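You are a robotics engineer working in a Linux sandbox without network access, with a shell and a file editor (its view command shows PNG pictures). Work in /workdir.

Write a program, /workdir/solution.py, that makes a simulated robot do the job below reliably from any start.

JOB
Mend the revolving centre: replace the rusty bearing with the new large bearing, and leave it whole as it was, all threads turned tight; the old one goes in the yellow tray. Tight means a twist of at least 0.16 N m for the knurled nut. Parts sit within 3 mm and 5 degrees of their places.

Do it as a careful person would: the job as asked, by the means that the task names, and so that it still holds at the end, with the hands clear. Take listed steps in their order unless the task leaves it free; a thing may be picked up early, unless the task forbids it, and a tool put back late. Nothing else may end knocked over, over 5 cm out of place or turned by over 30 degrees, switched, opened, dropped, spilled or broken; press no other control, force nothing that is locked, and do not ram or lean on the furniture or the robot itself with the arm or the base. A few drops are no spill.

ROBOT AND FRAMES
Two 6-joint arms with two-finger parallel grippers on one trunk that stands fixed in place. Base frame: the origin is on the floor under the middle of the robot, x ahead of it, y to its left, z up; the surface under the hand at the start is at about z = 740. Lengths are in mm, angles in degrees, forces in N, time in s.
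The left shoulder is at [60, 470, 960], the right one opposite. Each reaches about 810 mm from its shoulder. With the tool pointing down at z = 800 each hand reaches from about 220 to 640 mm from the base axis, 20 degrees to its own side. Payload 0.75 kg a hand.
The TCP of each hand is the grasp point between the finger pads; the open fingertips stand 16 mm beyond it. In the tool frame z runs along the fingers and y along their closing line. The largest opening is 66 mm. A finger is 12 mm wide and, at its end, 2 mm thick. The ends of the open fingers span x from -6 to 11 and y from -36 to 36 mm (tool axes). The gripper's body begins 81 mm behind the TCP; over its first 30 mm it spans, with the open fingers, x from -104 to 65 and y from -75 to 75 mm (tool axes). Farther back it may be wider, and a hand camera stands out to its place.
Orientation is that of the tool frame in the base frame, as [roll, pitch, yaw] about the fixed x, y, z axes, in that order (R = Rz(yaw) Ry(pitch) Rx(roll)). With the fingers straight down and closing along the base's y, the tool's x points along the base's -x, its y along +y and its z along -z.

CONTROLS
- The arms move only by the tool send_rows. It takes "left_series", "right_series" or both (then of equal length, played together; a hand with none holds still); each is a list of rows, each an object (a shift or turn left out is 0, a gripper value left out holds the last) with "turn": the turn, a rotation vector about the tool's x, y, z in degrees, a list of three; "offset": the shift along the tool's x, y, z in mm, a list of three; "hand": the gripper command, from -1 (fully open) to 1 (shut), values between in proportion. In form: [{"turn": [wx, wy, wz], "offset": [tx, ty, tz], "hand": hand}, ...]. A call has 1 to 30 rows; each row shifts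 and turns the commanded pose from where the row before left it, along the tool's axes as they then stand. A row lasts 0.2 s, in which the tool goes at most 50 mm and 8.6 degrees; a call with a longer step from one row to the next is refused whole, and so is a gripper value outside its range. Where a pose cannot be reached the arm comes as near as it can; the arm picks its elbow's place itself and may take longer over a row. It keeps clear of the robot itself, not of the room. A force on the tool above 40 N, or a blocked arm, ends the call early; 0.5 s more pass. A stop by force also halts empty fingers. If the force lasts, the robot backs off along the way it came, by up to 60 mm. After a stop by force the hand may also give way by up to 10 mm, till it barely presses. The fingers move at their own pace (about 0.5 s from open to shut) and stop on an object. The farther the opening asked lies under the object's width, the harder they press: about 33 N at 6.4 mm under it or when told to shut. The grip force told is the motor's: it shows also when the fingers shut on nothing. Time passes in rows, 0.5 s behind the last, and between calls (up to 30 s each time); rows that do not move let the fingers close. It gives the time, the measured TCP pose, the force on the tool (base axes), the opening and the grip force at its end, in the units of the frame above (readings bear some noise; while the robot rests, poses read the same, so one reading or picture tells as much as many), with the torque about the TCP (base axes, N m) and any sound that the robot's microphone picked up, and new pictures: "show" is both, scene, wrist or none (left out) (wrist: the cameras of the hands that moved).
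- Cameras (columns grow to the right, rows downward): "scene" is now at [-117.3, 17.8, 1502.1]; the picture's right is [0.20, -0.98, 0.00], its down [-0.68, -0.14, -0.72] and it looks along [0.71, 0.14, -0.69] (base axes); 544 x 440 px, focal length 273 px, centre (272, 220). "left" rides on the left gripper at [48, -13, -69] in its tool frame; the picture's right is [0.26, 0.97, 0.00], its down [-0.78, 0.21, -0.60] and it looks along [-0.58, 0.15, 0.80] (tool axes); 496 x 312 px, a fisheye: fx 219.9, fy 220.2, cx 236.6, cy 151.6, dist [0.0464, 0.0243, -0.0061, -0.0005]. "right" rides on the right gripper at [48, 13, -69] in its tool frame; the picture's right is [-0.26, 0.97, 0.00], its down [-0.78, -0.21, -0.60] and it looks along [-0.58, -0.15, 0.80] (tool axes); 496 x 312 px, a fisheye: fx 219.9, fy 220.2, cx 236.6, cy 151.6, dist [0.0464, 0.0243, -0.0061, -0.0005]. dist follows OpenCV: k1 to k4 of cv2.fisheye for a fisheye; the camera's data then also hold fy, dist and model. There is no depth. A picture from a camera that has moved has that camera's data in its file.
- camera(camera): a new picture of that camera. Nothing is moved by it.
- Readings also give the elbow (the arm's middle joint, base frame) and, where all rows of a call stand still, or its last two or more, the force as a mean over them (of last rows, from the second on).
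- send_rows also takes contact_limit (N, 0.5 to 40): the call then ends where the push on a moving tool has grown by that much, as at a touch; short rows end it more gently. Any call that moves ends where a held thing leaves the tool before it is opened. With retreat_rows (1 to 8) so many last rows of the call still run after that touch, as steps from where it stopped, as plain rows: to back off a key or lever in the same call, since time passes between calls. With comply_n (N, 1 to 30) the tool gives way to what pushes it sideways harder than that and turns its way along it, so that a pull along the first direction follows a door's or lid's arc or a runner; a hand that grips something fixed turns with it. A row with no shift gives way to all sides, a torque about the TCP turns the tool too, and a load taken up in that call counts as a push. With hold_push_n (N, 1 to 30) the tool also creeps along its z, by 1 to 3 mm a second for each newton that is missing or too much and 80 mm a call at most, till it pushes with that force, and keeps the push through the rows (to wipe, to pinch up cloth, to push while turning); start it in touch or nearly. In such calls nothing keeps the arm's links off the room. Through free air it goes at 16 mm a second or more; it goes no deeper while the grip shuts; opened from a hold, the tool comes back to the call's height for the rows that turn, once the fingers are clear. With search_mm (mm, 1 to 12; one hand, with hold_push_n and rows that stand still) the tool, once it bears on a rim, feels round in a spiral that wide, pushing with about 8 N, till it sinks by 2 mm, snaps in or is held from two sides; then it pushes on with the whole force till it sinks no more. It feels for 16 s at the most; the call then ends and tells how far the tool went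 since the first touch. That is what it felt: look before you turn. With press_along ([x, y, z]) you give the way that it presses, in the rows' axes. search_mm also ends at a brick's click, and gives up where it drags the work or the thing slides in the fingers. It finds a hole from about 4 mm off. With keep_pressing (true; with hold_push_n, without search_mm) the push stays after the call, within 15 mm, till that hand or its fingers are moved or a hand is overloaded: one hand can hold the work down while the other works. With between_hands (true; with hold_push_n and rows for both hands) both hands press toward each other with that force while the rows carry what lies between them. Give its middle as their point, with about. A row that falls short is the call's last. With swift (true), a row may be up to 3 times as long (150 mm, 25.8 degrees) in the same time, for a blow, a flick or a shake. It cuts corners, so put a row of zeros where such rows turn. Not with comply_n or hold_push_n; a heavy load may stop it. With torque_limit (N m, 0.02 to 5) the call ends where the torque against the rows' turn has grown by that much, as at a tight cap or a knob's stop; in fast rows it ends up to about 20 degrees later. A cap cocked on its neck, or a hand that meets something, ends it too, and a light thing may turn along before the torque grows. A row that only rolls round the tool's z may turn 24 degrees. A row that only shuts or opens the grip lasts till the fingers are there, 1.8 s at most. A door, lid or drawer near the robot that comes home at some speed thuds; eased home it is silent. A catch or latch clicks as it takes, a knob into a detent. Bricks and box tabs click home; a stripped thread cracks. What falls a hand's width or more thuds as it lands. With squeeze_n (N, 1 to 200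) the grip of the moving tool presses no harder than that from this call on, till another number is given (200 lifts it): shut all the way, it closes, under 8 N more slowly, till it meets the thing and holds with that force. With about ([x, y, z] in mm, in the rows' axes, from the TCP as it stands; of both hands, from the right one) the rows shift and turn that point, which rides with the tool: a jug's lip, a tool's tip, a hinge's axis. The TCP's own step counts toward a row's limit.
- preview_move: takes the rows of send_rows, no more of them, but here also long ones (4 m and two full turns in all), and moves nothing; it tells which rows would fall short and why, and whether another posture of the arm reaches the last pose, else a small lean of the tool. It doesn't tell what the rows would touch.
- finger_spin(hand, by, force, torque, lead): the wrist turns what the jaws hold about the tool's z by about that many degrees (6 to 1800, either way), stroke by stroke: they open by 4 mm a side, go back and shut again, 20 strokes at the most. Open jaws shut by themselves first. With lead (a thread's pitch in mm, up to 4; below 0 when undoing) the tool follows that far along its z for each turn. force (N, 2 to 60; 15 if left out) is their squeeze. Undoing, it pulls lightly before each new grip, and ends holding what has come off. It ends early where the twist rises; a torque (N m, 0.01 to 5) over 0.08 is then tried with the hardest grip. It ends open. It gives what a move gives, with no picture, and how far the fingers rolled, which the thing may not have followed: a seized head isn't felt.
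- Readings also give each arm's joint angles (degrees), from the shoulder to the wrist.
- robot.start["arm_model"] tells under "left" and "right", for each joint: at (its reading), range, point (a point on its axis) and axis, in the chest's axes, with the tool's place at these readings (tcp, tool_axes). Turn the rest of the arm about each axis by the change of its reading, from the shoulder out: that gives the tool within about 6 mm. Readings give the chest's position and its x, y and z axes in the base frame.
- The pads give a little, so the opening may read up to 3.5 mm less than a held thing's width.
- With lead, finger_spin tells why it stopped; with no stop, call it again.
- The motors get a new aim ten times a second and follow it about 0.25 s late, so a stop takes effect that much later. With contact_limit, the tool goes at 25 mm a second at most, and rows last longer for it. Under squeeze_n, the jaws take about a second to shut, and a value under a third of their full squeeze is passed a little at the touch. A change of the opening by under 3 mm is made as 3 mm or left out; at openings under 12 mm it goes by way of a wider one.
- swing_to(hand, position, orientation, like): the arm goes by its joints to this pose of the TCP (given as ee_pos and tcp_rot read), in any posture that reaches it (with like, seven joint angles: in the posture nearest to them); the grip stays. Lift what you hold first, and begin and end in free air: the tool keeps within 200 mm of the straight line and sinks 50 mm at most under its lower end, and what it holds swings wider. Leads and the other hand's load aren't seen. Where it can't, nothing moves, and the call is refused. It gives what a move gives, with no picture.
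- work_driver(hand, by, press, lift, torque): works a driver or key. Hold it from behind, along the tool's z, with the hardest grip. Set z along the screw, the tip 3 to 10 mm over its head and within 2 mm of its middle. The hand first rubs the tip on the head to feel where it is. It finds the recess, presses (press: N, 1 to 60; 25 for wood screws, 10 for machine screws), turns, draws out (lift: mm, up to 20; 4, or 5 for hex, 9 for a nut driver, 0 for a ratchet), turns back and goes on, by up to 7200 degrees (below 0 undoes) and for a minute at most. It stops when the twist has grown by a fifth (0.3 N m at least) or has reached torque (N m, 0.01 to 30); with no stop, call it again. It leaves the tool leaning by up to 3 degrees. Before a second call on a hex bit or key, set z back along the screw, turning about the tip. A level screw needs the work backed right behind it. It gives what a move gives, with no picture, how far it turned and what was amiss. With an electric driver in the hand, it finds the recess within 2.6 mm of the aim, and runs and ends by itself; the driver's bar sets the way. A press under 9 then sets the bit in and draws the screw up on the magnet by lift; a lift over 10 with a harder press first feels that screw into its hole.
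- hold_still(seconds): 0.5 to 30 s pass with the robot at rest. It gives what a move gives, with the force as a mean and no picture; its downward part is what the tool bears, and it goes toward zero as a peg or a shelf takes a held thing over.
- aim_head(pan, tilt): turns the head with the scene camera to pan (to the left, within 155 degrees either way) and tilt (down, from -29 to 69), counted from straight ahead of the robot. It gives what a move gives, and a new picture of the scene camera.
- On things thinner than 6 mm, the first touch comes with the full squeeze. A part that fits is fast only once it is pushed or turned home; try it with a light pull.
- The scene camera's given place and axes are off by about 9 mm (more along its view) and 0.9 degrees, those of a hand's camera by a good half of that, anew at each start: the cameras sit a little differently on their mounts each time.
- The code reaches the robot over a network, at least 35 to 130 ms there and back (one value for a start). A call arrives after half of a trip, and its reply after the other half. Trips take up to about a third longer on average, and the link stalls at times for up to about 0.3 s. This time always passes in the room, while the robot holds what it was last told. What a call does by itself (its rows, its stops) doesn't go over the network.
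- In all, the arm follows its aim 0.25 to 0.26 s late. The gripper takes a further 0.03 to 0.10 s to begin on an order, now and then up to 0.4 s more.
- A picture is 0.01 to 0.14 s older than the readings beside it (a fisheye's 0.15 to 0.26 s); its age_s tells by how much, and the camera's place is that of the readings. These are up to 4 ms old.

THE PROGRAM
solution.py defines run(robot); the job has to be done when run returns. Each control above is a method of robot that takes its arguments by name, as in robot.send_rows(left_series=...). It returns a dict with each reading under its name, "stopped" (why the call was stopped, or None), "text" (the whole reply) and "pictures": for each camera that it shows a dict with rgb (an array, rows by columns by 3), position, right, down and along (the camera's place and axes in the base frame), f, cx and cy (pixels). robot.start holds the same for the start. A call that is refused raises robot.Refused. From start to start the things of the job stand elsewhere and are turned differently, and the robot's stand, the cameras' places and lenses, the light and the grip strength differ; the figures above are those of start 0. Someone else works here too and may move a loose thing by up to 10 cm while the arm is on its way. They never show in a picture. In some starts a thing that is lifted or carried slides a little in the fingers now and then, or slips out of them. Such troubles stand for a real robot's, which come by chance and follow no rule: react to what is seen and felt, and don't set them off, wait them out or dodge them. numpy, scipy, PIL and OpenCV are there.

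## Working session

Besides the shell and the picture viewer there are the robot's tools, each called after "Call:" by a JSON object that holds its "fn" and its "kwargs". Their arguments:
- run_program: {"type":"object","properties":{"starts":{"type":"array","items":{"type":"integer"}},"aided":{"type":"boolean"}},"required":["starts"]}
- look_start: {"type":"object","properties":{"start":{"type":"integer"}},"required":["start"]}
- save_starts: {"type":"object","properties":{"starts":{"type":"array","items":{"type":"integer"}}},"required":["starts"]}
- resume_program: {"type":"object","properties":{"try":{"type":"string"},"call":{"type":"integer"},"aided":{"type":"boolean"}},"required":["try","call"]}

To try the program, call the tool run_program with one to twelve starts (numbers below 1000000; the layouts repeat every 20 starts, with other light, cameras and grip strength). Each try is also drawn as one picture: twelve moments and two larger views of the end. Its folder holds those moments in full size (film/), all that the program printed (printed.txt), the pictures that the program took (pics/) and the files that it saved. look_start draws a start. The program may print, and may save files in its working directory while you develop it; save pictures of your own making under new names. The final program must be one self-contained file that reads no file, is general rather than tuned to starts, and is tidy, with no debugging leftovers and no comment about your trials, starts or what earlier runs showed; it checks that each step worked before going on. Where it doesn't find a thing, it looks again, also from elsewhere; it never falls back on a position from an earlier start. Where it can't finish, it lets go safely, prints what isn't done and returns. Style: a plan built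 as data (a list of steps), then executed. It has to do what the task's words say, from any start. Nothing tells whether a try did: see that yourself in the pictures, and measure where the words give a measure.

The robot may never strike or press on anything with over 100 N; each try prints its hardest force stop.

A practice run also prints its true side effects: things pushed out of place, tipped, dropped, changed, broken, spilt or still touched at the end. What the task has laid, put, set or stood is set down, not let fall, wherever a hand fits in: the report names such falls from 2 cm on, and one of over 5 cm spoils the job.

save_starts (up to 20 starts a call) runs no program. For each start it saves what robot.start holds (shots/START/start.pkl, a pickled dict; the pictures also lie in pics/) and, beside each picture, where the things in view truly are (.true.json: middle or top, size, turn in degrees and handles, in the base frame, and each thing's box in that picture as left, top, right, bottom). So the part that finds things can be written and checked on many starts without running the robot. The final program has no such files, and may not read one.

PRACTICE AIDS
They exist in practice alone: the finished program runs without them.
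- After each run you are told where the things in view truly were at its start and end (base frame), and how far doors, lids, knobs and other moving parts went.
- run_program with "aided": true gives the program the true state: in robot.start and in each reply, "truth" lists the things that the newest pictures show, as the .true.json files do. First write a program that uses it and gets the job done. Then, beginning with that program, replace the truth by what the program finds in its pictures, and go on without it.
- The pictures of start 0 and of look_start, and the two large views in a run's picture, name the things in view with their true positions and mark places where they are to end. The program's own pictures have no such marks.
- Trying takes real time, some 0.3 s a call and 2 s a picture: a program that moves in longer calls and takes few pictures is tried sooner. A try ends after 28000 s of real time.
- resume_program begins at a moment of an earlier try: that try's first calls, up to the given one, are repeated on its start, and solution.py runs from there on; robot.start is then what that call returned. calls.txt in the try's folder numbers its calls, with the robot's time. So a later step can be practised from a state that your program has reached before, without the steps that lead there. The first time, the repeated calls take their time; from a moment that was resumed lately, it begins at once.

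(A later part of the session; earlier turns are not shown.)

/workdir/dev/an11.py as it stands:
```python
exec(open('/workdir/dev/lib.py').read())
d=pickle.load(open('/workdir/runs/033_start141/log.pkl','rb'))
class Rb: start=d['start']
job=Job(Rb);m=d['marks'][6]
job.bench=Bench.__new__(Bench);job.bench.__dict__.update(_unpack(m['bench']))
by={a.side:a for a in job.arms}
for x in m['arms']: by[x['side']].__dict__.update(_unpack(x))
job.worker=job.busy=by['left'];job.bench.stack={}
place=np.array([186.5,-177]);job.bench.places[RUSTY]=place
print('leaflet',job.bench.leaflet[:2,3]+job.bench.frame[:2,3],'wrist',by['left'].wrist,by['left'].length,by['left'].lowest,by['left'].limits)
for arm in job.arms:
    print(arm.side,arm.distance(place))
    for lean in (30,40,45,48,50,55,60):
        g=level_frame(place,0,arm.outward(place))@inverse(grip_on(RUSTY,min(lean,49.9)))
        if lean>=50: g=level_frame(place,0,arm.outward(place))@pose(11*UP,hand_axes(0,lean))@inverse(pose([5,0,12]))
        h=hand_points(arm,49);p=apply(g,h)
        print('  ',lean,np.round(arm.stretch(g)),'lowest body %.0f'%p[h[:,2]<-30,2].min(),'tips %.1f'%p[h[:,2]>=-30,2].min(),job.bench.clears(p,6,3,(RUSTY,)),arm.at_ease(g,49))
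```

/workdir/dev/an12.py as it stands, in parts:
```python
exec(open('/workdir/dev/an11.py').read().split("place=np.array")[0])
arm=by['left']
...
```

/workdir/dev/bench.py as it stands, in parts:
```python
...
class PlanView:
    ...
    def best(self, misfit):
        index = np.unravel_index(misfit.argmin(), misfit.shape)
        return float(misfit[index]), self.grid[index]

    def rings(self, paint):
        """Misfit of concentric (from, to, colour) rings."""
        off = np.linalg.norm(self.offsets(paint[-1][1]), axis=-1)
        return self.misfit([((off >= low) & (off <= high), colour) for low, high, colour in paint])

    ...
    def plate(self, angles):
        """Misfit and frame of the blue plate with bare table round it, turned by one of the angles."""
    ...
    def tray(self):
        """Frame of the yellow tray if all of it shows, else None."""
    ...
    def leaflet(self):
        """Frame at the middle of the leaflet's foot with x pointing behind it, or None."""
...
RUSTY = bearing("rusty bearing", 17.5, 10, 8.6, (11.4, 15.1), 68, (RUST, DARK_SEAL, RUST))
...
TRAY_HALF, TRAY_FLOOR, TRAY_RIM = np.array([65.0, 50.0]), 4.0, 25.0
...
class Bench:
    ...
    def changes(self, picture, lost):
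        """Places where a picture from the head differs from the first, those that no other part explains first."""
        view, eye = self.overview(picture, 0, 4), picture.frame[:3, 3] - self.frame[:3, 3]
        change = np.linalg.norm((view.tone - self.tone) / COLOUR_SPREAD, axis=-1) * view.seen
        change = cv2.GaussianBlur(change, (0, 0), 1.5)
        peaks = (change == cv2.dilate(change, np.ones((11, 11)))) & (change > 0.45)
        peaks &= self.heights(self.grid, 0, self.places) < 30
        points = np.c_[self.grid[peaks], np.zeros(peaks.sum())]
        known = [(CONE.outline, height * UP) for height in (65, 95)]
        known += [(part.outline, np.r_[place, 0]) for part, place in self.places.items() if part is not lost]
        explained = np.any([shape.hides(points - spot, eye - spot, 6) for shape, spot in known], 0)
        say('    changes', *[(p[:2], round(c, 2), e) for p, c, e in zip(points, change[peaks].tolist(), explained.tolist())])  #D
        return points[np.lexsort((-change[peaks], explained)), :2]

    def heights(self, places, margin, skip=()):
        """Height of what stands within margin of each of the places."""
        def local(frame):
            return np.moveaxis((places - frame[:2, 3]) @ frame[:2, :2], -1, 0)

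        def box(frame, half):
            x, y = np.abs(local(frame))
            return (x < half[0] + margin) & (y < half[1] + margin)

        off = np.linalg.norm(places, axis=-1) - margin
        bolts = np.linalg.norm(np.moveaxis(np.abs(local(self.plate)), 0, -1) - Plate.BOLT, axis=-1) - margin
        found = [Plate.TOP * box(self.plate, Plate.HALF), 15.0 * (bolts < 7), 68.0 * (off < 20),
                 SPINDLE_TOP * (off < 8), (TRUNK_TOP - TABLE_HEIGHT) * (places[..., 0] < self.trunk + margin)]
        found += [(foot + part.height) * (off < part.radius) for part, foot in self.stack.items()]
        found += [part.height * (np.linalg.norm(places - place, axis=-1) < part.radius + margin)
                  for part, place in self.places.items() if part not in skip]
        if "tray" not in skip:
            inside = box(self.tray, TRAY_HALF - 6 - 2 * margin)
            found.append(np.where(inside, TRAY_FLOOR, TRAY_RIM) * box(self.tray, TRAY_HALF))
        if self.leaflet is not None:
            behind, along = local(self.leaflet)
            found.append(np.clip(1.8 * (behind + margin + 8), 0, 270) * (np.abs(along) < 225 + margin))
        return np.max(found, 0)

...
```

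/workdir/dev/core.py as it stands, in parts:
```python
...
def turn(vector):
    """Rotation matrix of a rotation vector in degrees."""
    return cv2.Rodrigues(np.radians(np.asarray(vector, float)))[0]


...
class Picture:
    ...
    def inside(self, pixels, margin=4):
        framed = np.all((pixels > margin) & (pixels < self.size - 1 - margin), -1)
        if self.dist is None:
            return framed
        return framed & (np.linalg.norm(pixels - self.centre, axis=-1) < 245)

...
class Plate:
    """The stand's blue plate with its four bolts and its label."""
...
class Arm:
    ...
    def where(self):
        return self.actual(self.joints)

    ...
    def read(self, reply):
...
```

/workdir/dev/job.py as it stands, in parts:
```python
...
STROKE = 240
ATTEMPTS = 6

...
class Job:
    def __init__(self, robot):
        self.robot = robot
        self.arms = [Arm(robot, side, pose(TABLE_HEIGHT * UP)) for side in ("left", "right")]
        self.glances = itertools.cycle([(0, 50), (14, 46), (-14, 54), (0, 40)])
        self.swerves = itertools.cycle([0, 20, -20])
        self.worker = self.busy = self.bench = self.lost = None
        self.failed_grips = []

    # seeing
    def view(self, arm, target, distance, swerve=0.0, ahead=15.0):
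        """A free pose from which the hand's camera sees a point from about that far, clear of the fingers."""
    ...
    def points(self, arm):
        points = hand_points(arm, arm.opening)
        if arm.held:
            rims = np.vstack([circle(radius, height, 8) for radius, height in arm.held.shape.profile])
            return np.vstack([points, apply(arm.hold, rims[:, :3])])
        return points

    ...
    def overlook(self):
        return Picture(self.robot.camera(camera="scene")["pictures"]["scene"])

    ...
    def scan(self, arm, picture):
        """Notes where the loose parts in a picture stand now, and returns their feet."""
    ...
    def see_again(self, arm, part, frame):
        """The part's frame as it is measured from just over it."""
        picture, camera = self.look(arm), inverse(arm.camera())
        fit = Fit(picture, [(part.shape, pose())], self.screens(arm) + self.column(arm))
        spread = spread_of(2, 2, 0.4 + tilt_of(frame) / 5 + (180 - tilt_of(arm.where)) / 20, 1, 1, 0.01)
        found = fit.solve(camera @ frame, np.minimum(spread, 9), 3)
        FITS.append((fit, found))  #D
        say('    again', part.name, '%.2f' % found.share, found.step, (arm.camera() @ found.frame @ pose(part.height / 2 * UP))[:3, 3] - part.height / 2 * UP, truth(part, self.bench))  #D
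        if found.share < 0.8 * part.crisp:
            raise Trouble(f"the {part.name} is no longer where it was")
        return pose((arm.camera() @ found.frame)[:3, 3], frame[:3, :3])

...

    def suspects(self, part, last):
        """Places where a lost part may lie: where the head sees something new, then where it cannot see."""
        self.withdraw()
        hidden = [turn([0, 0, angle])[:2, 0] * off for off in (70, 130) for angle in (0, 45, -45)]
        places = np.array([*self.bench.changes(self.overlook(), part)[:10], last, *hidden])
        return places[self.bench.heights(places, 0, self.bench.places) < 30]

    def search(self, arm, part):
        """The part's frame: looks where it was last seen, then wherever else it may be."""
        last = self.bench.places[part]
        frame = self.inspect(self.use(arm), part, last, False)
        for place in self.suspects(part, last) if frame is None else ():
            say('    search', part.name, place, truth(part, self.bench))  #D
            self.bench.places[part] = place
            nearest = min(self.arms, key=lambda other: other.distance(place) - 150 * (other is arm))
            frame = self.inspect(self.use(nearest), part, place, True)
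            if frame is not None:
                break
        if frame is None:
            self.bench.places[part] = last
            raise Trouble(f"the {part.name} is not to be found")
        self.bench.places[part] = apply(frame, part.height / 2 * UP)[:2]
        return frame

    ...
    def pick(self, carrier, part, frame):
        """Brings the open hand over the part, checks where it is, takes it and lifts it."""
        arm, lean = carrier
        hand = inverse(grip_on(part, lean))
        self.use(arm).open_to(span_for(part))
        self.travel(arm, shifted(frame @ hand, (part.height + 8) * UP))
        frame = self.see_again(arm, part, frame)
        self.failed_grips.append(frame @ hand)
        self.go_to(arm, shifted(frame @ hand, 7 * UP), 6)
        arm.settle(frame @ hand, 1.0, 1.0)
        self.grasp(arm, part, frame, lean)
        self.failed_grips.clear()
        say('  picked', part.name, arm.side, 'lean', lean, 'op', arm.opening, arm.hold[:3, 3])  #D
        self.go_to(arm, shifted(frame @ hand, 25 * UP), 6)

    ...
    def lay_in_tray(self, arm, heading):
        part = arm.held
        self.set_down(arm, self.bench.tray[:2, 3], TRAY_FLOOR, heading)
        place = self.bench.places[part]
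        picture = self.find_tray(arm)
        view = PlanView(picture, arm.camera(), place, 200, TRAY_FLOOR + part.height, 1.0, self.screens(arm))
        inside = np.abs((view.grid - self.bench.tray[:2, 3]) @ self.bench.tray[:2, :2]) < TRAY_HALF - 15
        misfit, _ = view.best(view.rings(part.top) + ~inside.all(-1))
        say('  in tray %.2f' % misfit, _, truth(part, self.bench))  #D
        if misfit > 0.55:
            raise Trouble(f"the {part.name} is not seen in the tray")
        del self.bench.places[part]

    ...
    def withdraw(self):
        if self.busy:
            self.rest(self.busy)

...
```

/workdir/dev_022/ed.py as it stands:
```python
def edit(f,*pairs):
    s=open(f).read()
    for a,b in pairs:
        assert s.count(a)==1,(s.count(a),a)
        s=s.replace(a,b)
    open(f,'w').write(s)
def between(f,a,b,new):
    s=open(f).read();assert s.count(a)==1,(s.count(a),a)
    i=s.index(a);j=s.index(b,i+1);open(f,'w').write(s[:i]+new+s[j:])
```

Call:
{"fn": "run_program", "kwargs": {"starts": [201,203,207], "aided": true}}

```text
start 201: the program ran to its end; ended at 1065 s after 553 calls; force stops 0; side effects: none; picture: runs/035_start201/film.png
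truly, at the start (base frame, mm): large bearing middle [531.0, 57.0, 745.0], turned 49.0 degrees; cone head middle [480.0, 140.0, 829.0], turned -90.0 degrees; flanged collar middle [480.0, 140.0, 852.0], turned -90.0 degrees; knurled nut middle [480.0, 140.0, 871.0], turned -90.0 degrees; scrap tray top [386.0, 19.0, 744.0], turned -157.0 degrees; yellow tray middle [386.0, 19.0, 752.0], turned -157.0 degrees
truly, at the end (base frame, mm): cone head middle [480.0, 140.0, 830.0], turned -94.0 degrees; flanged collar middle [480.0, 140.0, 853.0], turned -94.0 degrees; knurled nut middle [480.0, 140.0, 871.0], turned 152.0 degrees; rusty bearing middle [390.0, 17.0, 749.0], turned -110.0 degrees; scrap tray top [386.0, 18.0, 744.0], turned -157.0 degrees
remove: the small bearing has left the fingers

start 203: the program ran to its end; ended at 1001 s after 525 calls; force stops 0; side effects: none; picture: runs/035_start203/film.png
truly, at the start (base frame, mm): large bearing middle [481.0, 33.0, 745.0], turned -147.0 degrees; cone head middle [480.0, 140.0, 829.0], turned -90.0 degrees; flanged collar middle [480.0, 140.0, 852.0], turned -90.0 degrees; knurled nut middle [480.0, 140.0, 871.0], turned -90.0 degrees; scrap tray top [328.0, -17.0, 744.0], turned 9.0 degrees; yellow tray middle [328.0, -17.0, 752.0], turned 9.0 degrees
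truly, at the end (base frame, mm): cone head middle [480.0, 140.0, 830.0], turned -91.0 degrees; flanged collar middle [480.0, 140.0, 853.0], turned -91.0 degrees; knurled nut middle [480.0, 140.0, 871.0], turned 94.0 degrees; rusty bearing middle [330.0, -20.0, 749.0], turned -115.0 degrees; scrap tray top [328.0, -18.0, 744.0], turned 9.0 degrees

start 207: the program ran to its end; ended at 1069 s after 572 calls; force stops 0; side effects: none; picture: runs/035_start207/film.png
truly, at the start (base frame, mm): large bearing middle [392.0, 117.0, 745.0], turned -49.0 degrees; cone head middle [480.0, 90.0, 829.0], turned -90.0 degrees; flanged collar middle [480.0, 90.0, 852.0], turned -90.0 degrees; knurled nut middle [480.0, 90.0, 871.0], turned -90.0 degrees; scrap tray top [367.0, -184.0, 744.0], turned -119.0 degrees; yellow tray middle [367.0, -184.0, 752.0], turned -119.0 degrees; leaflet middle [675.0, 174.0, 873.0], turned -81.0 degrees
truly, at the end (base frame, mm): cone head middle [480.0, 90.0, 830.0], turned -92.0 degrees; flanged collar middle [480.0, 90.0, 853.0], turned -91.0 degrees; knurled nut middle [480.0, 90.0, 871.0], turned 137.0 degrees; rusty bearing middle [368.0, -181.0, 749.0], turned -130.0 degrees; scrap tray top [368.0, -184.0, 744.0], turned -119.0 degrees; yellow tray middle [368.0, -184.0, 752.0], turned -119.0 degrees
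```

```bash
cd /workdir && cat dev/mont.py | head -22; for s in 203 201; do ls runs/034_start$s/pics/*.png | xargs -n1 basename | tail -34 | tr '\n' ' '; echo; done; sed -n '470,520p' runs/034_start203/calls.txt | cut -c1-110 | head -8
```

```text
import sys
from PIL import Image, ImageDraw
def mont(files,out,cols=2,scale=1.0,rot=0,crop=None):
    ims=[]
    for f in files:
        m=Image.open(f).convert('RGB')
        if crop: m=m.crop(crop)
        if rot: m=m.rotate(rot,expand=True)
        m=m.resize((int(m.width*scale),int(m.height*scale)),Image.BICUBIC)
        ImageDraw.Draw(m).text((4,4),'/'.join(f.split('/')[-3::2]),fill=(255,255,0))
        ims.append(m)
    w=max(m.width for m in ims);h=max(m.height for m in ims)
    rows=(len(ims)+cols-1)//cols
    W=Image.new('RGB',(w*cols,h*rows))
    for i,m in enumerate(ims): W.paste(m,((i%cols)*w,(i//cols)*h))
    W.save(out)
if __name__=='__main__':
    import argparse
    a=argparse.ArgumentParser();a.add_argument('files',nargs='+');a.add_argument('-o',default='/workdir/pics/m.png');a.add_argument('-c',type=int,default=2);a.add_argument('-s',type=float,default=1);a.add_argument('-r',type=int,default=0);a.add_argument('--crop',type=int,nargs=4)
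    a=a.parse_args();mont(a.files,a.o,a.c,a.s,a.r,a.crop)
468_scene.png 471_left.png 474_left.png 477_left.png 481_left.png 486_left.png 488_scene.png 491_left.png 494_left.png 499_right.png 503_right.png 507_right.png 511_right.png 517_right.png 519_scene.png 522_right.png 525_right.png 529_left.png 535_right.png 548_right.png 551_right.png 560_left.png 564_left.png 573_left.png 585_left.png 594_left.png 605_left.png 614_left.png 623_left.png 632_left.png 643_left.png 652_left.png 661_left.png 673_left.png 
430_left.png 433_left.png 437_left.png 446_left.png 463_left.png 466_left.png 470_left.png 476_left.png 478_scene.png 481_left.png 484_left.png 487_left.png 492_left.png 502_left.png 505_left.png 512_left.png 516_left.png 527_left.png 530_left.png 534_left.png 547_left.png 550_left.png 554_left.png 561_left.png 574_left.png 583_left.png 592_left.png 602_left.png 612_left.png 622_left.png 632_left.png 641_left.png 651_left.png 664_left.png 
470 910.0 s send_rows
471 910.9 s send_rows
472 911.0 s camera
473 917.1 s send_rows
474 921.8 s send_rows
475 922.6 s send_rows
476 922.7 s camera
477 930.6 s send_rows
```

```bash
cd /workdir && P=runs/034_start203/pics; ls $P/*.png | xargs -n1 basename | tail -42 | head -9 | tr '\n' ' '; python3 dev/mont.py $(ls $P/*.png | tail -39 | head -12) -c 3 -s 0.85 -o pics/m203.png; P=runs/034_start201/pics; python3 dev/mont.py $(ls $P/*.png | tail -30 | head -12) -c 3 -s 0.85 -o pics/m201.png
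```

```text
423_left.png 426_left.png 430_left.png 438_left.png 453_left.png 456_left.png 460_left.png 466_left.png 468_scene.png 
```

View /workdir/pics/m203.png

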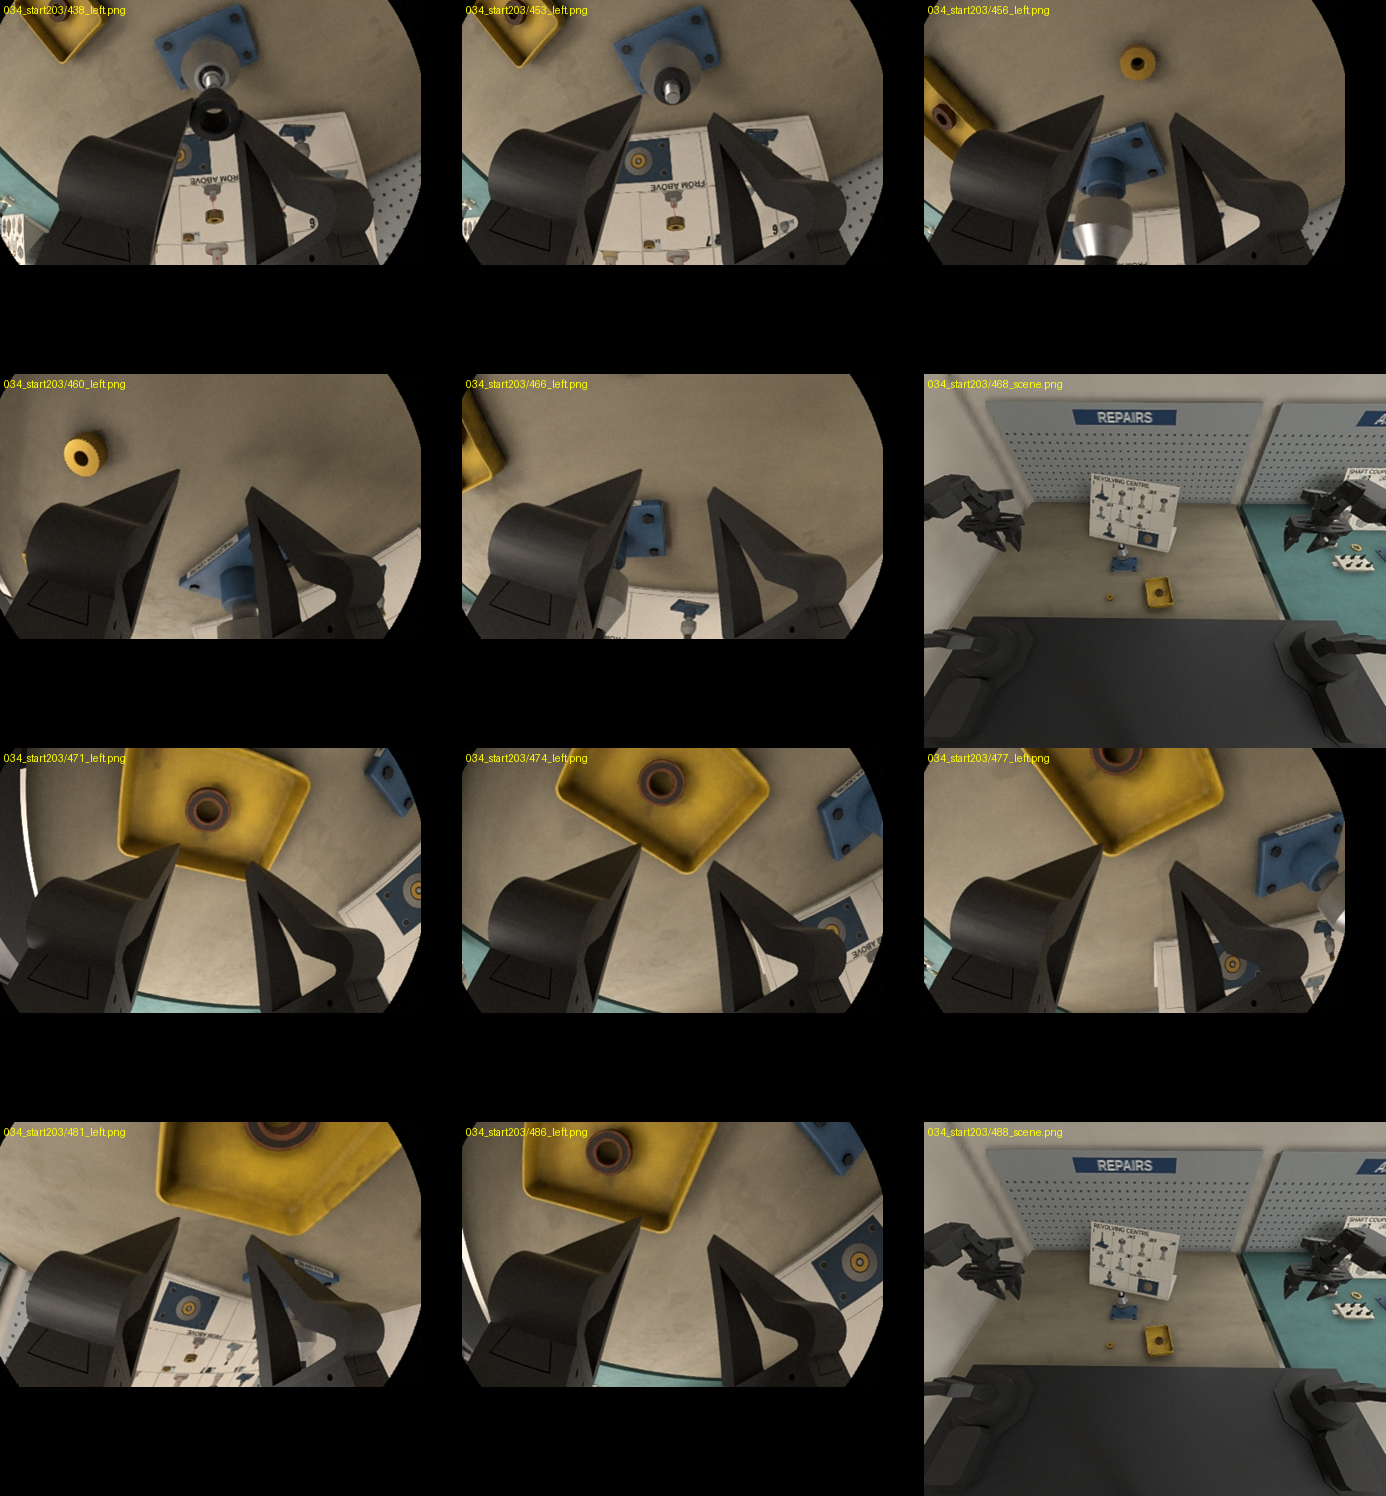

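```bash
cd /workdir && P=runs/034_start201/pics; python3 dev/mont.py $P/463_left.png $P/466_left.png $P/470_left.png $P/476_left.png $P/481_left.png $P/484_left.png $P/487_left.png $P/492_left.png $P/502_left.png $P/505_left.png $P/512_left.png $P/516_left.png $P/527_left.png $P/530_left.png $P/534_left.png $P/547_left.png -c 4 -s 0.65 -o pics/m201.png
```

```text
(no output)
```

View /workdir/pics/m201.png

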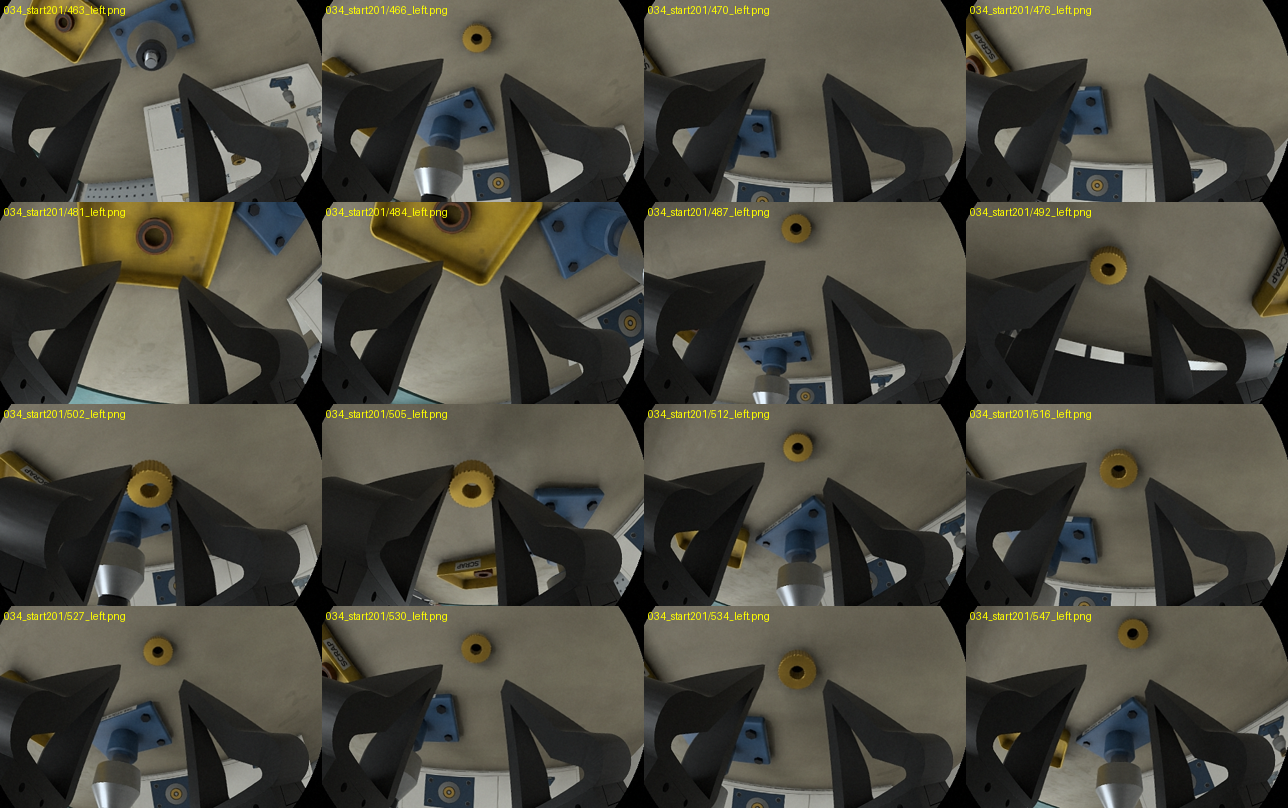

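```bash
cd /workdir && python3 - <<'E'
import sys;sys.path.insert(0,'/workdir/dev')
from ed import *
C,B,J='/workdir/dev/core.py','/workdir/dev/bench.py','/workdir/dev/job.py'
edit(B,('''"""Places where a picture from the head differs from the first, those that no other part explains first."""''',
 '''"""Places where a picture from the head differs from the first, each with the doubt that a lost part is why."""'''),
('''        say('    changes', *[(p[:2], round(c, 2), e) for p, c, e in zip(points, change[peaks].tolist(), explained.tolist())])  #D
        return points[np.lexsort((-change[peaks], explained)), :2]
''','''        explained |= self.in_tray(points[:, :2], 25) & (lost is not RUSTY)
        say('    changes', *['%s%.1f%s' % (p[:2], c, 'e' * e) for p, c, e in zip(points, change[peaks].tolist(), explained.tolist())])  #D
        return list(zip(points[:, :2], 2.5 * explained - np.minimum(change[peaks], 1.5)))

    def in_tray(self, places, margin):
        return np.all(np.abs((places - self.tray[:2, 3]) @ self.tray[:2, :2]) < TRAY_HALF + margin, -1)
'''),
('''            inside = box(self.tray, TRAY_HALF - 6 - 2 * margin)
            found.append(np.where(inside, TRAY_FLOOR, TRAY_RIM) * box(self.tray, TRAY_HALF))
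''','''            inside = self.in_tray(places, -6 - margin)
            found.append(np.where(inside, TRAY_FLOOR, TRAY_RIM) * self.in_tray(places, margin))
'''),
('''        def box(frame, half):
            x, y = np.abs(local(frame))
            return (x < half[0] + margin) & (y < half[1] + margin)

        off = np.linalg.norm(places, axis=-1) - margin
        bolts = np.linalg.norm(np.moveaxis(np.abs(local(self.plate)), 0, -1) - Plate.BOLT, axis=-1) - margin
        found = [Plate.TOP * box(self.plate, Plate.HALF), 15.0 * (bolts < 7), 68.0 * (off < 20),
''','''        off = np.linalg.norm(places, axis=-1) - margin
        on_plate = np.abs(places @ self.plate[:2, :2])
        bolts = np.linalg.norm(on_plate - Plate.BOLT, axis=-1) - margin
        found = [Plate.TOP * np.all(on_plate - margin < Plate.HALF, -1), 15.0 * (bolts < 7), 68.0 * (off < 20),
'''),
('''        def local(frame):
            return np.moveaxis((places - frame[:2, 3]) @ frame[:2, :2], -1, 0)

''',''),
('behind, along = local(self.leaflet)','behind, along = np.moveaxis((places - self.leaflet[:2, 3]) @ self.leaflet[:2, :2], -1, 0)'))
between(J,'    def suspects(self','    def search(self','''    def suspects(self, part, last):
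        """Places where a lost part may lie: where the head sees something new, and where it cannot see.

        The likeliest and least searched come first.
        """
        def rank(suspect):
            place, doubt = suspect
            visits = sum(np.linalg.norm(place - other) < 25 for other in self.searched)
            return doubt + np.linalg.norm(place - last) / 150 + 1.5 * visits

        self.withdraw()
        hidden = [(turn([0, 0, angle])[:2, 0] * off, 0.5) for off in (70, 130) for angle in (0, 45, -45)]
        suspects = sorted([*self.bench.changes(self.overlook(), part), (last, 0.0), *hidden], key=rank)
        return [place for place, _ in suspects if self.bench.heights(place, 0, self.bench.places) < 30][:16]

''')
edit(J,('''            self.bench.places[part] = place
            nearest''','''            self.searched.append(place)
            self.bench.places[part] = place
            nearest'''),
('        self.failed_grips = []\n','        self.searched, self.failed_grips = [], []\n'),
('        self.failed_grips.clear()\n','        self.searched, self.failed_grips = [], []\n'),
('''        if found.share < 0.8 * part.crisp:
''','''        if found.share < 0.8 * part.crisp:
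            self.scan(arm, picture)
'''),
('''        inside = np.abs((view.grid - self.bench.tray[:2, 3]) @ self.bench.tray[:2, :2]) < TRAY_HALF - 15
        misfit, _ = view.best(view.rings(part.top) + ~inside.all(-1))
''','''        misfit, _ = view.best(view.rings(part.top) + ~self.bench.in_tray(view.grid, -15))
'''),
('ATTEMPTS = 6','ATTEMPTS = 8'))
E
bash dev/build.sh dev; python3 dev/mock.py 20 29 36 | cut -c1-170
cat > dev/an13.py <<'E'
exec(open('/workdir/dev/an11.py').read().split("place=np.array")[0].replace('def say','def say_'))
say=print
sc=[r for n,name,k,r in d['log'] if name=='camera' and k['camera']=='scene']
job.withdraw=lambda:None;job.overlook=lambda:Picture(sc[1]['pictures']['scene'])
job.bench.places[RUSTY]=last=np.array([-53,-121.])
print(*job.suspects(RUSTY,last))
job.searched=job.suspects(RUSTY,last)[:3];print(*job.suspects(RUSTY,last))
E
python3 dev/an13.py
```

```text
20 t856 cpu9 elbow24 j5 32 knu>l[-104   72] fla>l[-56 120] con>l[-136   -8] sma>l[-152  120] bra>l[-184   56] rus>l[-200 -120] PICK rus r lean0 j45 [-0. 70.] rus>r[ -78 -
29 t830 cpu13 elbow24 j5 31 knu>r[ -98 -104] fla>r[ -34 -136] con>r[  46 -136] sma>r[ -82 -184] bra>r[-162 -120] rus>r[  -2 -200] PICK rus r lean3 j45 [-0. 45.] rus>r[ -8
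36 t784 cpu8 elbow24 j5 28 knu>l[-90 118] fla>l[-170   70] con>l[-170  -10] sma>l[-154  150] bra>l[-26 134] rus>l[-106  -90] PICK rus r lean27 j45 [-0. 38.] rus>r[  94 -2
    changes [-182.    8.]1.5e [-114.   24.]1.8e [-82.  88.]2.2e [-70. 184.]1.2 [-42. 220.]1.7e [38. 20.]1.0e [42. -4.]1.1e [122.  24.]2.9e [ 178. -184.]1.2
[ -53. -121.] [ 178. -184.] [-70. 184.] [ 49.5 -49.5] [ 91.92 -91.92] [70.  0.] [49.5 49.5] [130.   0.] [-114.   24.] [91.92 91.92] [-182.    8.] [-82.  88.] [42. -4.] [122.  24.] [38. 20.] [-42. 220.]
    changes [-182.    8.]1.5e [-114.   24.]1.8e [-82.  88.]2.2e [-70. 184.]1.2 [-42. 220.]1.7e [38. 20.]1.0e [42. -4.]1.1e [122.  24.]2.9e [ 178. -184.]1.2
    changes [-182.    8.]1.5e [-114.   24.]1.8e [-82.  88.]2.2e [-70. 184.]1.2 [-42. 220.]1.7e [38. 20.]1.0e [42. -4.]1.1e [122.  24.]2.9e [ 178. -184.]1.2
[ 49.5 -49.5] [ 91.92 -91.92] [ -53. -121.] [70.  0.] [49.5 49.5] [ 178. -184.] [130.   0.] [-114.   24.] [91.92 91.92] [-182.    8.] [-70. 184.] [-82.  88.] [42. -4.] [122.  24.] [38. 20.] [-42. 220.]
```

```bash
cd /workdir && echo 400 > dev/faults.txt
```

```text
(no output)
```

Call:
{"fn": "run_program", "kwargs": {"starts": [212,213,214,215,216,217,218,219,221,223,224,229], "aided": true}}

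```text
start 212: the program ran to its end; ended at 1092 s after 600 calls; force stops 0; side effects: none; picture: runs/036_start212/film.png
truly, at the start (base frame, mm): large bearing middle [552.0, 65.0, 745.0], turned -41.0 degrees; cone head middle [530.0, 190.0, 829.0], turned -90.0 degrees; flanged collar middle [530.0, 190.0, 852.0], turned -90.0 degrees; knurled nut middle [530.0, 190.0, 871.0], turned -90.0 degrees; scrap tray top [426.0, 53.0, 744.0], turned 6.0 degrees; yellow tray middle [426.0, 53.0, 752.0], turned 6.0 degrees
truly, at the end (base frame, mm): cone head middle [530.0, 190.0, 829.0], turned -89.0 degrees; flanged collar middle [530.0, 190.0, 852.0], turned -77.0 degrees; knurled nut middle [530.0, 190.0, 871.0], turned 8.0 degrees; rusty bearing middle [427.0, 53.0, 749.0], turned -106.0 degrees; scrap tray top [426.0, 53.0, 744.0], turned 6.0 degrees
mount: the large bearing has left the fingers
mount: the brass spacer has left the fingers
mount: the brass spacer has left the fingers
mount: the flanged collar has left the fingers
fasten: the arm was stopped: injected slip
fasten: the knurled nut has left the fingers

start 213: the program ran to its end; ended at 1065 s after 560 calls; force stops 0; side effects: none; picture: runs/036_start213/film.png
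truly, at the start (base frame, mm): large bearing middle [339.0, 41.0, 745.0], turned -173.0 degrees; cone head middle [430.0, 140.0, 829.0], turned -90.0 degrees; flanged collar middle [430.0, 140.0, 852.0], turned -90.0 degrees; knurled nut middle [430.0, 140.0, 871.0], turned -90.0 degrees; scrap tray top [430.0, -193.0, 744.0], turned -91.0 degrees; leaflet middle [661.0, 236.0, 873.0], turned -84.0 degrees; yellow tray middle [430.0, -193.0, 752.0], turned -91.0 degrees
truly, at the end (base frame, mm): cone head middle [430.0, 140.0, 830.0], turned -91.0 degrees; flanged collar middle [430.0, 140.0, 853.0], turned 17.0 degrees; knurled nut middle [430.0, 140.0, 871.0], turned 132.0 degrees; rusty bearing middle [434.0, -190.0, 749.0], turned -142.0 degrees; scrap tray top [430.0, -193.0, 744.0], turned -91.0 degrees; yellow tray middle [430.0, -193.0, 752.0], turned -91.0 degrees

start 214: the program ran to its end; ended at 1072 s after 584 calls; force stops 0; side effects: none; picture: runs/036_start214/film.png
truly, at the start (base frame, mm): large bearing middle [369.0, 90.0, 745.0], turned -125.0 degrees; cone head middle [480.0, 90.0, 829.0], turned -90.0 degrees; flanged collar middle [480.0, 90.0, 852.0], turned -90.0 degrees; knurled nut middle [480.0, 90.0, 871.0], turned -90.0 degrees; scrap tray top [416.0, -180.0, 744.0], turned -128.0 degrees; yellow tray middle [416.0, -180.0, 752.0], turned -128.0 degrees
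truly, at the end (base frame, mm): cone head middle [480.0, 90.0, 830.0], turned -96.0 degrees; flanged collar middle [480.0, 90.0, 853.0], turned -92.0 degrees; knurled nut middle [480.0, 90.0, 871.0], turned 153.0 degrees; rusty bearing middle [420.0, -176.0, 749.0], turned -131.0 degrees; scrap tray top [417.0, -180.0, 744.0], turned -128.0 degrees; yellow tray middle [417.0, -180.0, 752.0], turned -128.0 degrees
mount: the arm was stopped: injected slip
recover: the large bearing has left the fingers
mount: the small bearing has left the fingers

start 215: the program ran to its end; ended at 1001 s after 547 calls; force stops 0; side effects: none; picture: runs/036_start215/film.png
truly, at the start (base frame, mm): large bearing middle [328.0, 136.0, 745.0], turned -54.0 degrees; cone head middle [430.0, 190.0, 829.0], turned -90.0 degrees; knurled nut middle [430.0, 190.0, 871.0], turned -90.0 degrees; scrap tray top [379.0, -13.0, 744.0], turned -104.0 degrees; yellow tray middle [379.0, -13.0, 752.0], turned -104.0 degrees
truly, at the end (base frame, mm): cone head middle [430.0, 190.0, 830.0], turned -87.0 degrees; flanged collar middle [430.0, 190.0, 853.0], turned -91.0 degrees; knurled nut middle [430.0, 190.0, 871.0], turned 155.0 degrees; rusty bearing middle [383.0, -13.0, 749.0], turned -111.0 degrees; scrap tray top [379.0, -13.0, 744.0], turned -104.0 degrees
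remove: the arm was stopped: injected slip
recover: the cone head has left the fingers
mount: the large bearing has left the fingers

start 216: the program ran to its end; ended at 1113 s after 618 calls; force stops 0; side effects: none; picture: runs/036_start216/film.png
truly, at the start (base frame, mm): large bearing middle [425.0, 185.0, 745.0], turned 48.0 degrees; cone head middle [530.0, 140.0, 829.0], turned -90.0 degrees; knurled nut middle [530.0, 140.0, 871.0], turned -90.0 degrees; scrap tray top [628.0, -110.0, 744.0], turned -99.0 degrees
truly, at the end (base frame, mm): cone head middle [530.0, 140.0, 830.0], turned -90.0 degrees; flanged collar middle [530.0, 140.0, 853.0], turned -89.0 degrees; knurled nut middle [530.0, 140.0, 871.0], turned 10.0 degrees; rusty bearing middle [630.0, -106.0, 749.0], turned -149.0 degrees; scrap tray top [627.0, -110.0, 744.0], turned -99.0 degrees
mount: the large bearing has left the fingers
mount: the arm was stopped: injected slip
recover: the small bearing has left the fingers
mount: the small bearing is not home

start 217: the program ran to its end; ended at 1122 s after 627 calls; force stops 0; side effects: none; picture: runs/036_start217/film.png
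truly, at the start (base frame, mm): large bearing middle [376.0, 112.0, 745.0], turned 72.0 degrees; cone head middle [430.0, 40.0, 829.0], turned -90.0 degrees; flanged collar middle [430.0, 40.0, 852.0], turned -90.0 degrees; knurled nut middle [430.0, 40.0, 871.0], turned -90.0 degrees; scrap tray top [381.0, -143.0, 744.0], turned -61.0 degrees; yellow tray middle [381.0, -143.0, 752.0], turned -61.0 degrees
truly, at the end (base frame, mm): cone head middle [430.0, 40.0, 830.0], turned -78.0 degrees; flanged collar middle [430.0, 40.0, 853.0], turned -89.0 degrees; knurled nut middle [430.0, 40.0, 871.0], turned 164.0 degrees; rusty bearing middle [382.0, -139.0, 749.0], turned -122.0 degrees; scrap tray top [381.0, -143.0, 744.0], turned -61.0 degrees; yellow tray middle [381.0, -143.0, 752.0], turned -61.0 degrees
remove: the knurled nut has left the fingers
remove: the knurled nut has left the fingers
remove: the cone head has left the fingers
mount: the arm was stopped: injected slip
recover: the cone head has left the fingers
mount: the flanged collar has left the fingers

start 218: the program ran to its end; ended at 3573 s after 1803 calls; force stops 0; side effects: none; picture: runs/036_start218/film.png
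truly, at the start (base frame, mm): large bearing middle [518.0, 160.0, 745.0], turned 96.0 degrees; cone head middle [430.0, 190.0, 829.0], turned -90.0 degrees; flanged collar middle [430.0, 190.0, 852.0], turned -90.0 degrees; knurled nut middle [430.0, 190.0, 871.0], turned -90.0 degrees; scrap tray top [429.0, -72.0, 744.0], turned -129.0 degrees; yellow tray middle [429.0, -72.0, 752.0], turned -129.0 degrees
truly, at the end (base frame, mm): cone head middle [430.0, 190.0, 829.0], turned -93.0 degrees; flanged collar middle [430.0, 190.0, 852.0], turned -94.0 degrees; knurled nut middle [314.0, 531.0, 754.0], turned -85.0 degrees; rusty bearing middle [432.0, -68.0, 749.0], turned -9.0 degrees; scrap tray top [429.0, -71.0, 744.0], turned -129.0 degrees
discard: the rusty bearing has left the fingers
discard: no hand gets at the rusty bearing
discard: no hand gets at the rusty bearing
discard: no hand gets at the rusty bearing
mount: the brass spacer has left the fingers
mount: the brass spacer has left the fingers
mount: the arm was stopped: injected slip
recover: the flanged collar has left the fingers
fasten: the knurled nut has left the fingers
recover: the knurled nut has left the fingers
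recover: the knurled nut is not to be found
fasten: the knurled nut is not to be found
fasten: the knurled nut is not to be found
fasten: the knurled nut is not to be found
fasten: the knurled nut is not to be found
fasten: the knurled nut is not to be found
fasten: the knurled nut is not to be found
fasten: the knurled nut is not to be found
not done: screw the knurled nut tight

start 219: the program ran to its end; ended at 1043 s after 555 calls; force stops 0; side effects: none; picture: runs/036_start219/film.png
truly, at the start (base frame, mm): large bearing middle [410.0, 7.0, 745.0], turned -116.0 degrees; cone head middle [480.0, 140.0, 829.0], turned -90.0 degrees; flanged collar middle [480.0, 140.0, 852.0], turned -90.0 degrees; knurled nut middle [480.0, 140.0, 871.0], turned -90.0 degrees; scrap tray top [542.0, -119.0, 744.0], turned -69.0 degrees; yellow tray middle [542.0, -119.0, 752.0], turned -69.0 degrees; leaflet middle [711.0, 264.0, 873.0], turned -100.0 degrees
truly, at the end (base frame, mm): cone head middle [480.0, 140.0, 830.0], turned -92.0 degrees; flanged collar middle [480.0, 140.0, 853.0], turned -91.0 degrees; knurled nut middle [480.0, 140.0, 871.0], turned 153.0 degrees; rusty bearing middle [543.0, -117.0, 749.0], turned -136.0 degrees; scrap tray top [543.0, -118.0, 744.0], turned -69.0 degrees

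start 221: the program ran to its end; ended at 1049 s after 555 calls; force stops 0; side effects: none; picture: runs/036_start221/film.png
truly, at the start (base frame, mm): large bearing middle [531.0, 57.0, 745.0], turned 49.0 degrees; cone head middle [480.0, 140.0, 829.0], turned -90.0 degrees; flanged collar middle [480.0, 140.0, 852.0], turned -90.0 degrees; knurled nut middle [480.0, 140.0, 871.0], turned -90.0 degrees; scrap tray top [386.0, 19.0, 744.0], turned -157.0 degrees; yellow tray middle [386.0, 19.0, 752.0], turned -157.0 degrees
truly, at the end (base frame, mm): cone head middle [480.0, 140.0, 830.0], turned -73.0 degrees; flanged collar middle [480.0, 140.0, 853.0], turned -104.0 degrees; knurled nut middle [480.0, 140.0, 871.0], turned 139.0 degrees; rusty bearing middle [389.0, 17.0, 749.0], turned -109.0 degrees; scrap tray top [386.0, 19.0, 744.0], turned -157.0 degrees
remove: the cone head has left the fingers
mount: the small bearing has left the fingers
mount: the cone head has left the fingers

start 223: the program ran to its end; ended at 1496 s after 737 calls; force stops 0; side effects: cone head on the floor; rusty bearing was dropped, not set down; picture: runs/036_start223/film.png
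truly, at the start (base frame, mm): large bearing middle [481.0, 33.0, 745.0], turned -147.0 degrees; cone head middle [480.0, 140.0, 829.0], turned -90.0 degrees; knurled nut middle [480.0, 140.0, 871.0], turned -90.0 degrees; scrap tray top [328.0, -17.0, 744.0], turned 9.0 degrees; yellow tray middle [328.0, -17.0, 752.0], turned 9.0 degrees; leaflet middle [704.0, 113.0, 873.0], turned -106.0 degrees
truly, at the end (base frame, mm): large bearing middle [481.0, 33.0, 745.0], turned -147.0 degrees; small bearing middle [447.0, 269.0, 744.0], turned -80.0 degrees; flanged collar middle [353.0, 158.0, 751.0], turned -99.0 degrees; knurled nut middle [386.0, 222.0, 747.0], turned -177.0 degrees; rusty bearing middle [333.0, -40.0, 749.0], turned -115.0 degrees; scrap tray top [322.0, -15.0, 744.0], turned 9.0 degrees
remove: the cone head has left the fingers
remove: the cone head has left the fingers
recover: the cone head is no longer where it was
discard: the rusty bearing has left the fingers
recover: the rusty bearing is not to be found
discard: the fingers missed the rusty bearing
discard: the rusty bearing is not to be found
discard: the rusty bearing is not to be found
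discard: the rusty bearing is not to be found
discard: the rusty bearing is not to be found
discard: the rusty bearing is not to be found
discard: the rusty bearing is not to be found
not done: put the rusty bearing in the tray; fit the new large bearing; put back the brass spacer; put back the small bearing; put back the cone head; put back the flanged collar; screw the knurled nut tight

start 224: the program ran to its end; ended at 1064 s after 575 calls; force stops 0; side effects: none; picture: runs/036_start224/film.png
truly, at the start (base frame, mm): large bearing middle [364.0, 157.0, 745.0], turned -43.0 degrees; cone head middle [430.0, 140.0, 829.0], turned -90.0 degrees; flanged collar middle [430.0, 140.0, 852.0], turned -90.0 degrees; knurled nut middle [430.0, 140.0, 871.0], turned -90.0 degrees; scrap tray top [374.0, -47.0, 744.0], turned -109.0 degrees; yellow tray middle [374.0, -47.0, 752.0], turned -109.0 degrees; leaflet middle [741.0, 22.0, 873.0], turned -101.0 degrees
truly, at the end (base frame, mm): cone head middle [431.0, 140.0, 830.0], turned -90.0 degrees; flanged collar middle [430.0, 140.0, 853.0], turned -90.0 degrees; knurled nut middle [430.0, 140.0, 871.0], turned 138.0 degrees; rusty bearing middle [377.0, -44.0, 749.0], turned -126.0 degrees; scrap tray top [374.0, -47.0, 744.0], turned -109.0 degrees
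mount: the cone head has left the fingers
mount: the arm was stopped: injected slip
recover: the flanged collar has left the fingers

start 229: the program ran to its end; ended at 1085 s after 603 calls; force stops 0; side effects: none; picture: runs/036_start229/film.png
truly, at the start (base frame, mm): large bearing middle [354.0, -43.0, 745.0], turned -97.0 degrees; cone head middle [430.0, -10.0, 829.0], turned -90.0 degrees; flanged collar middle [430.0, -10.0, 852.0], turned -90.0 degrees; knurled nut middle [430.0, -10.0, 871.0], turned -90.0 degrees; scrap tray top [340.0, -328.0, 744.0], turned -106.0 degrees; yellow tray middle [340.0, -328.0, 752.0], turned -106.0 degrees
truly, at the end (base frame, mm): large bearing middle [430.0, -10.0, 813.0], turned -34.0 degrees; cone head middle [430.0, -10.0, 830.0], turned -103.0 degrees; flanged collar middle [430.0, -10.0, 853.0], turned -92.0 degrees; knurled nut middle [430.0, -10.0, 871.0], turned 140.0 degrees; rusty bearing middle [345.0, -324.0, 749.0], turned 88.0 degrees; scrap tray top [340.0, -328.0, 744.0], turned -106.0 degrees; yellow tray middle [340.0, -328.0, 752.0], turned -106.0 degrees
remove: the arm was stopped: injected slip
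discard: the rusty bearing has left the fingers
mount: the large bearing has left the fingers
mount: the arm was stopped: injected slip
recover: the small bearing has left the fingers
fasten: the arm was stopped: injected slip
```

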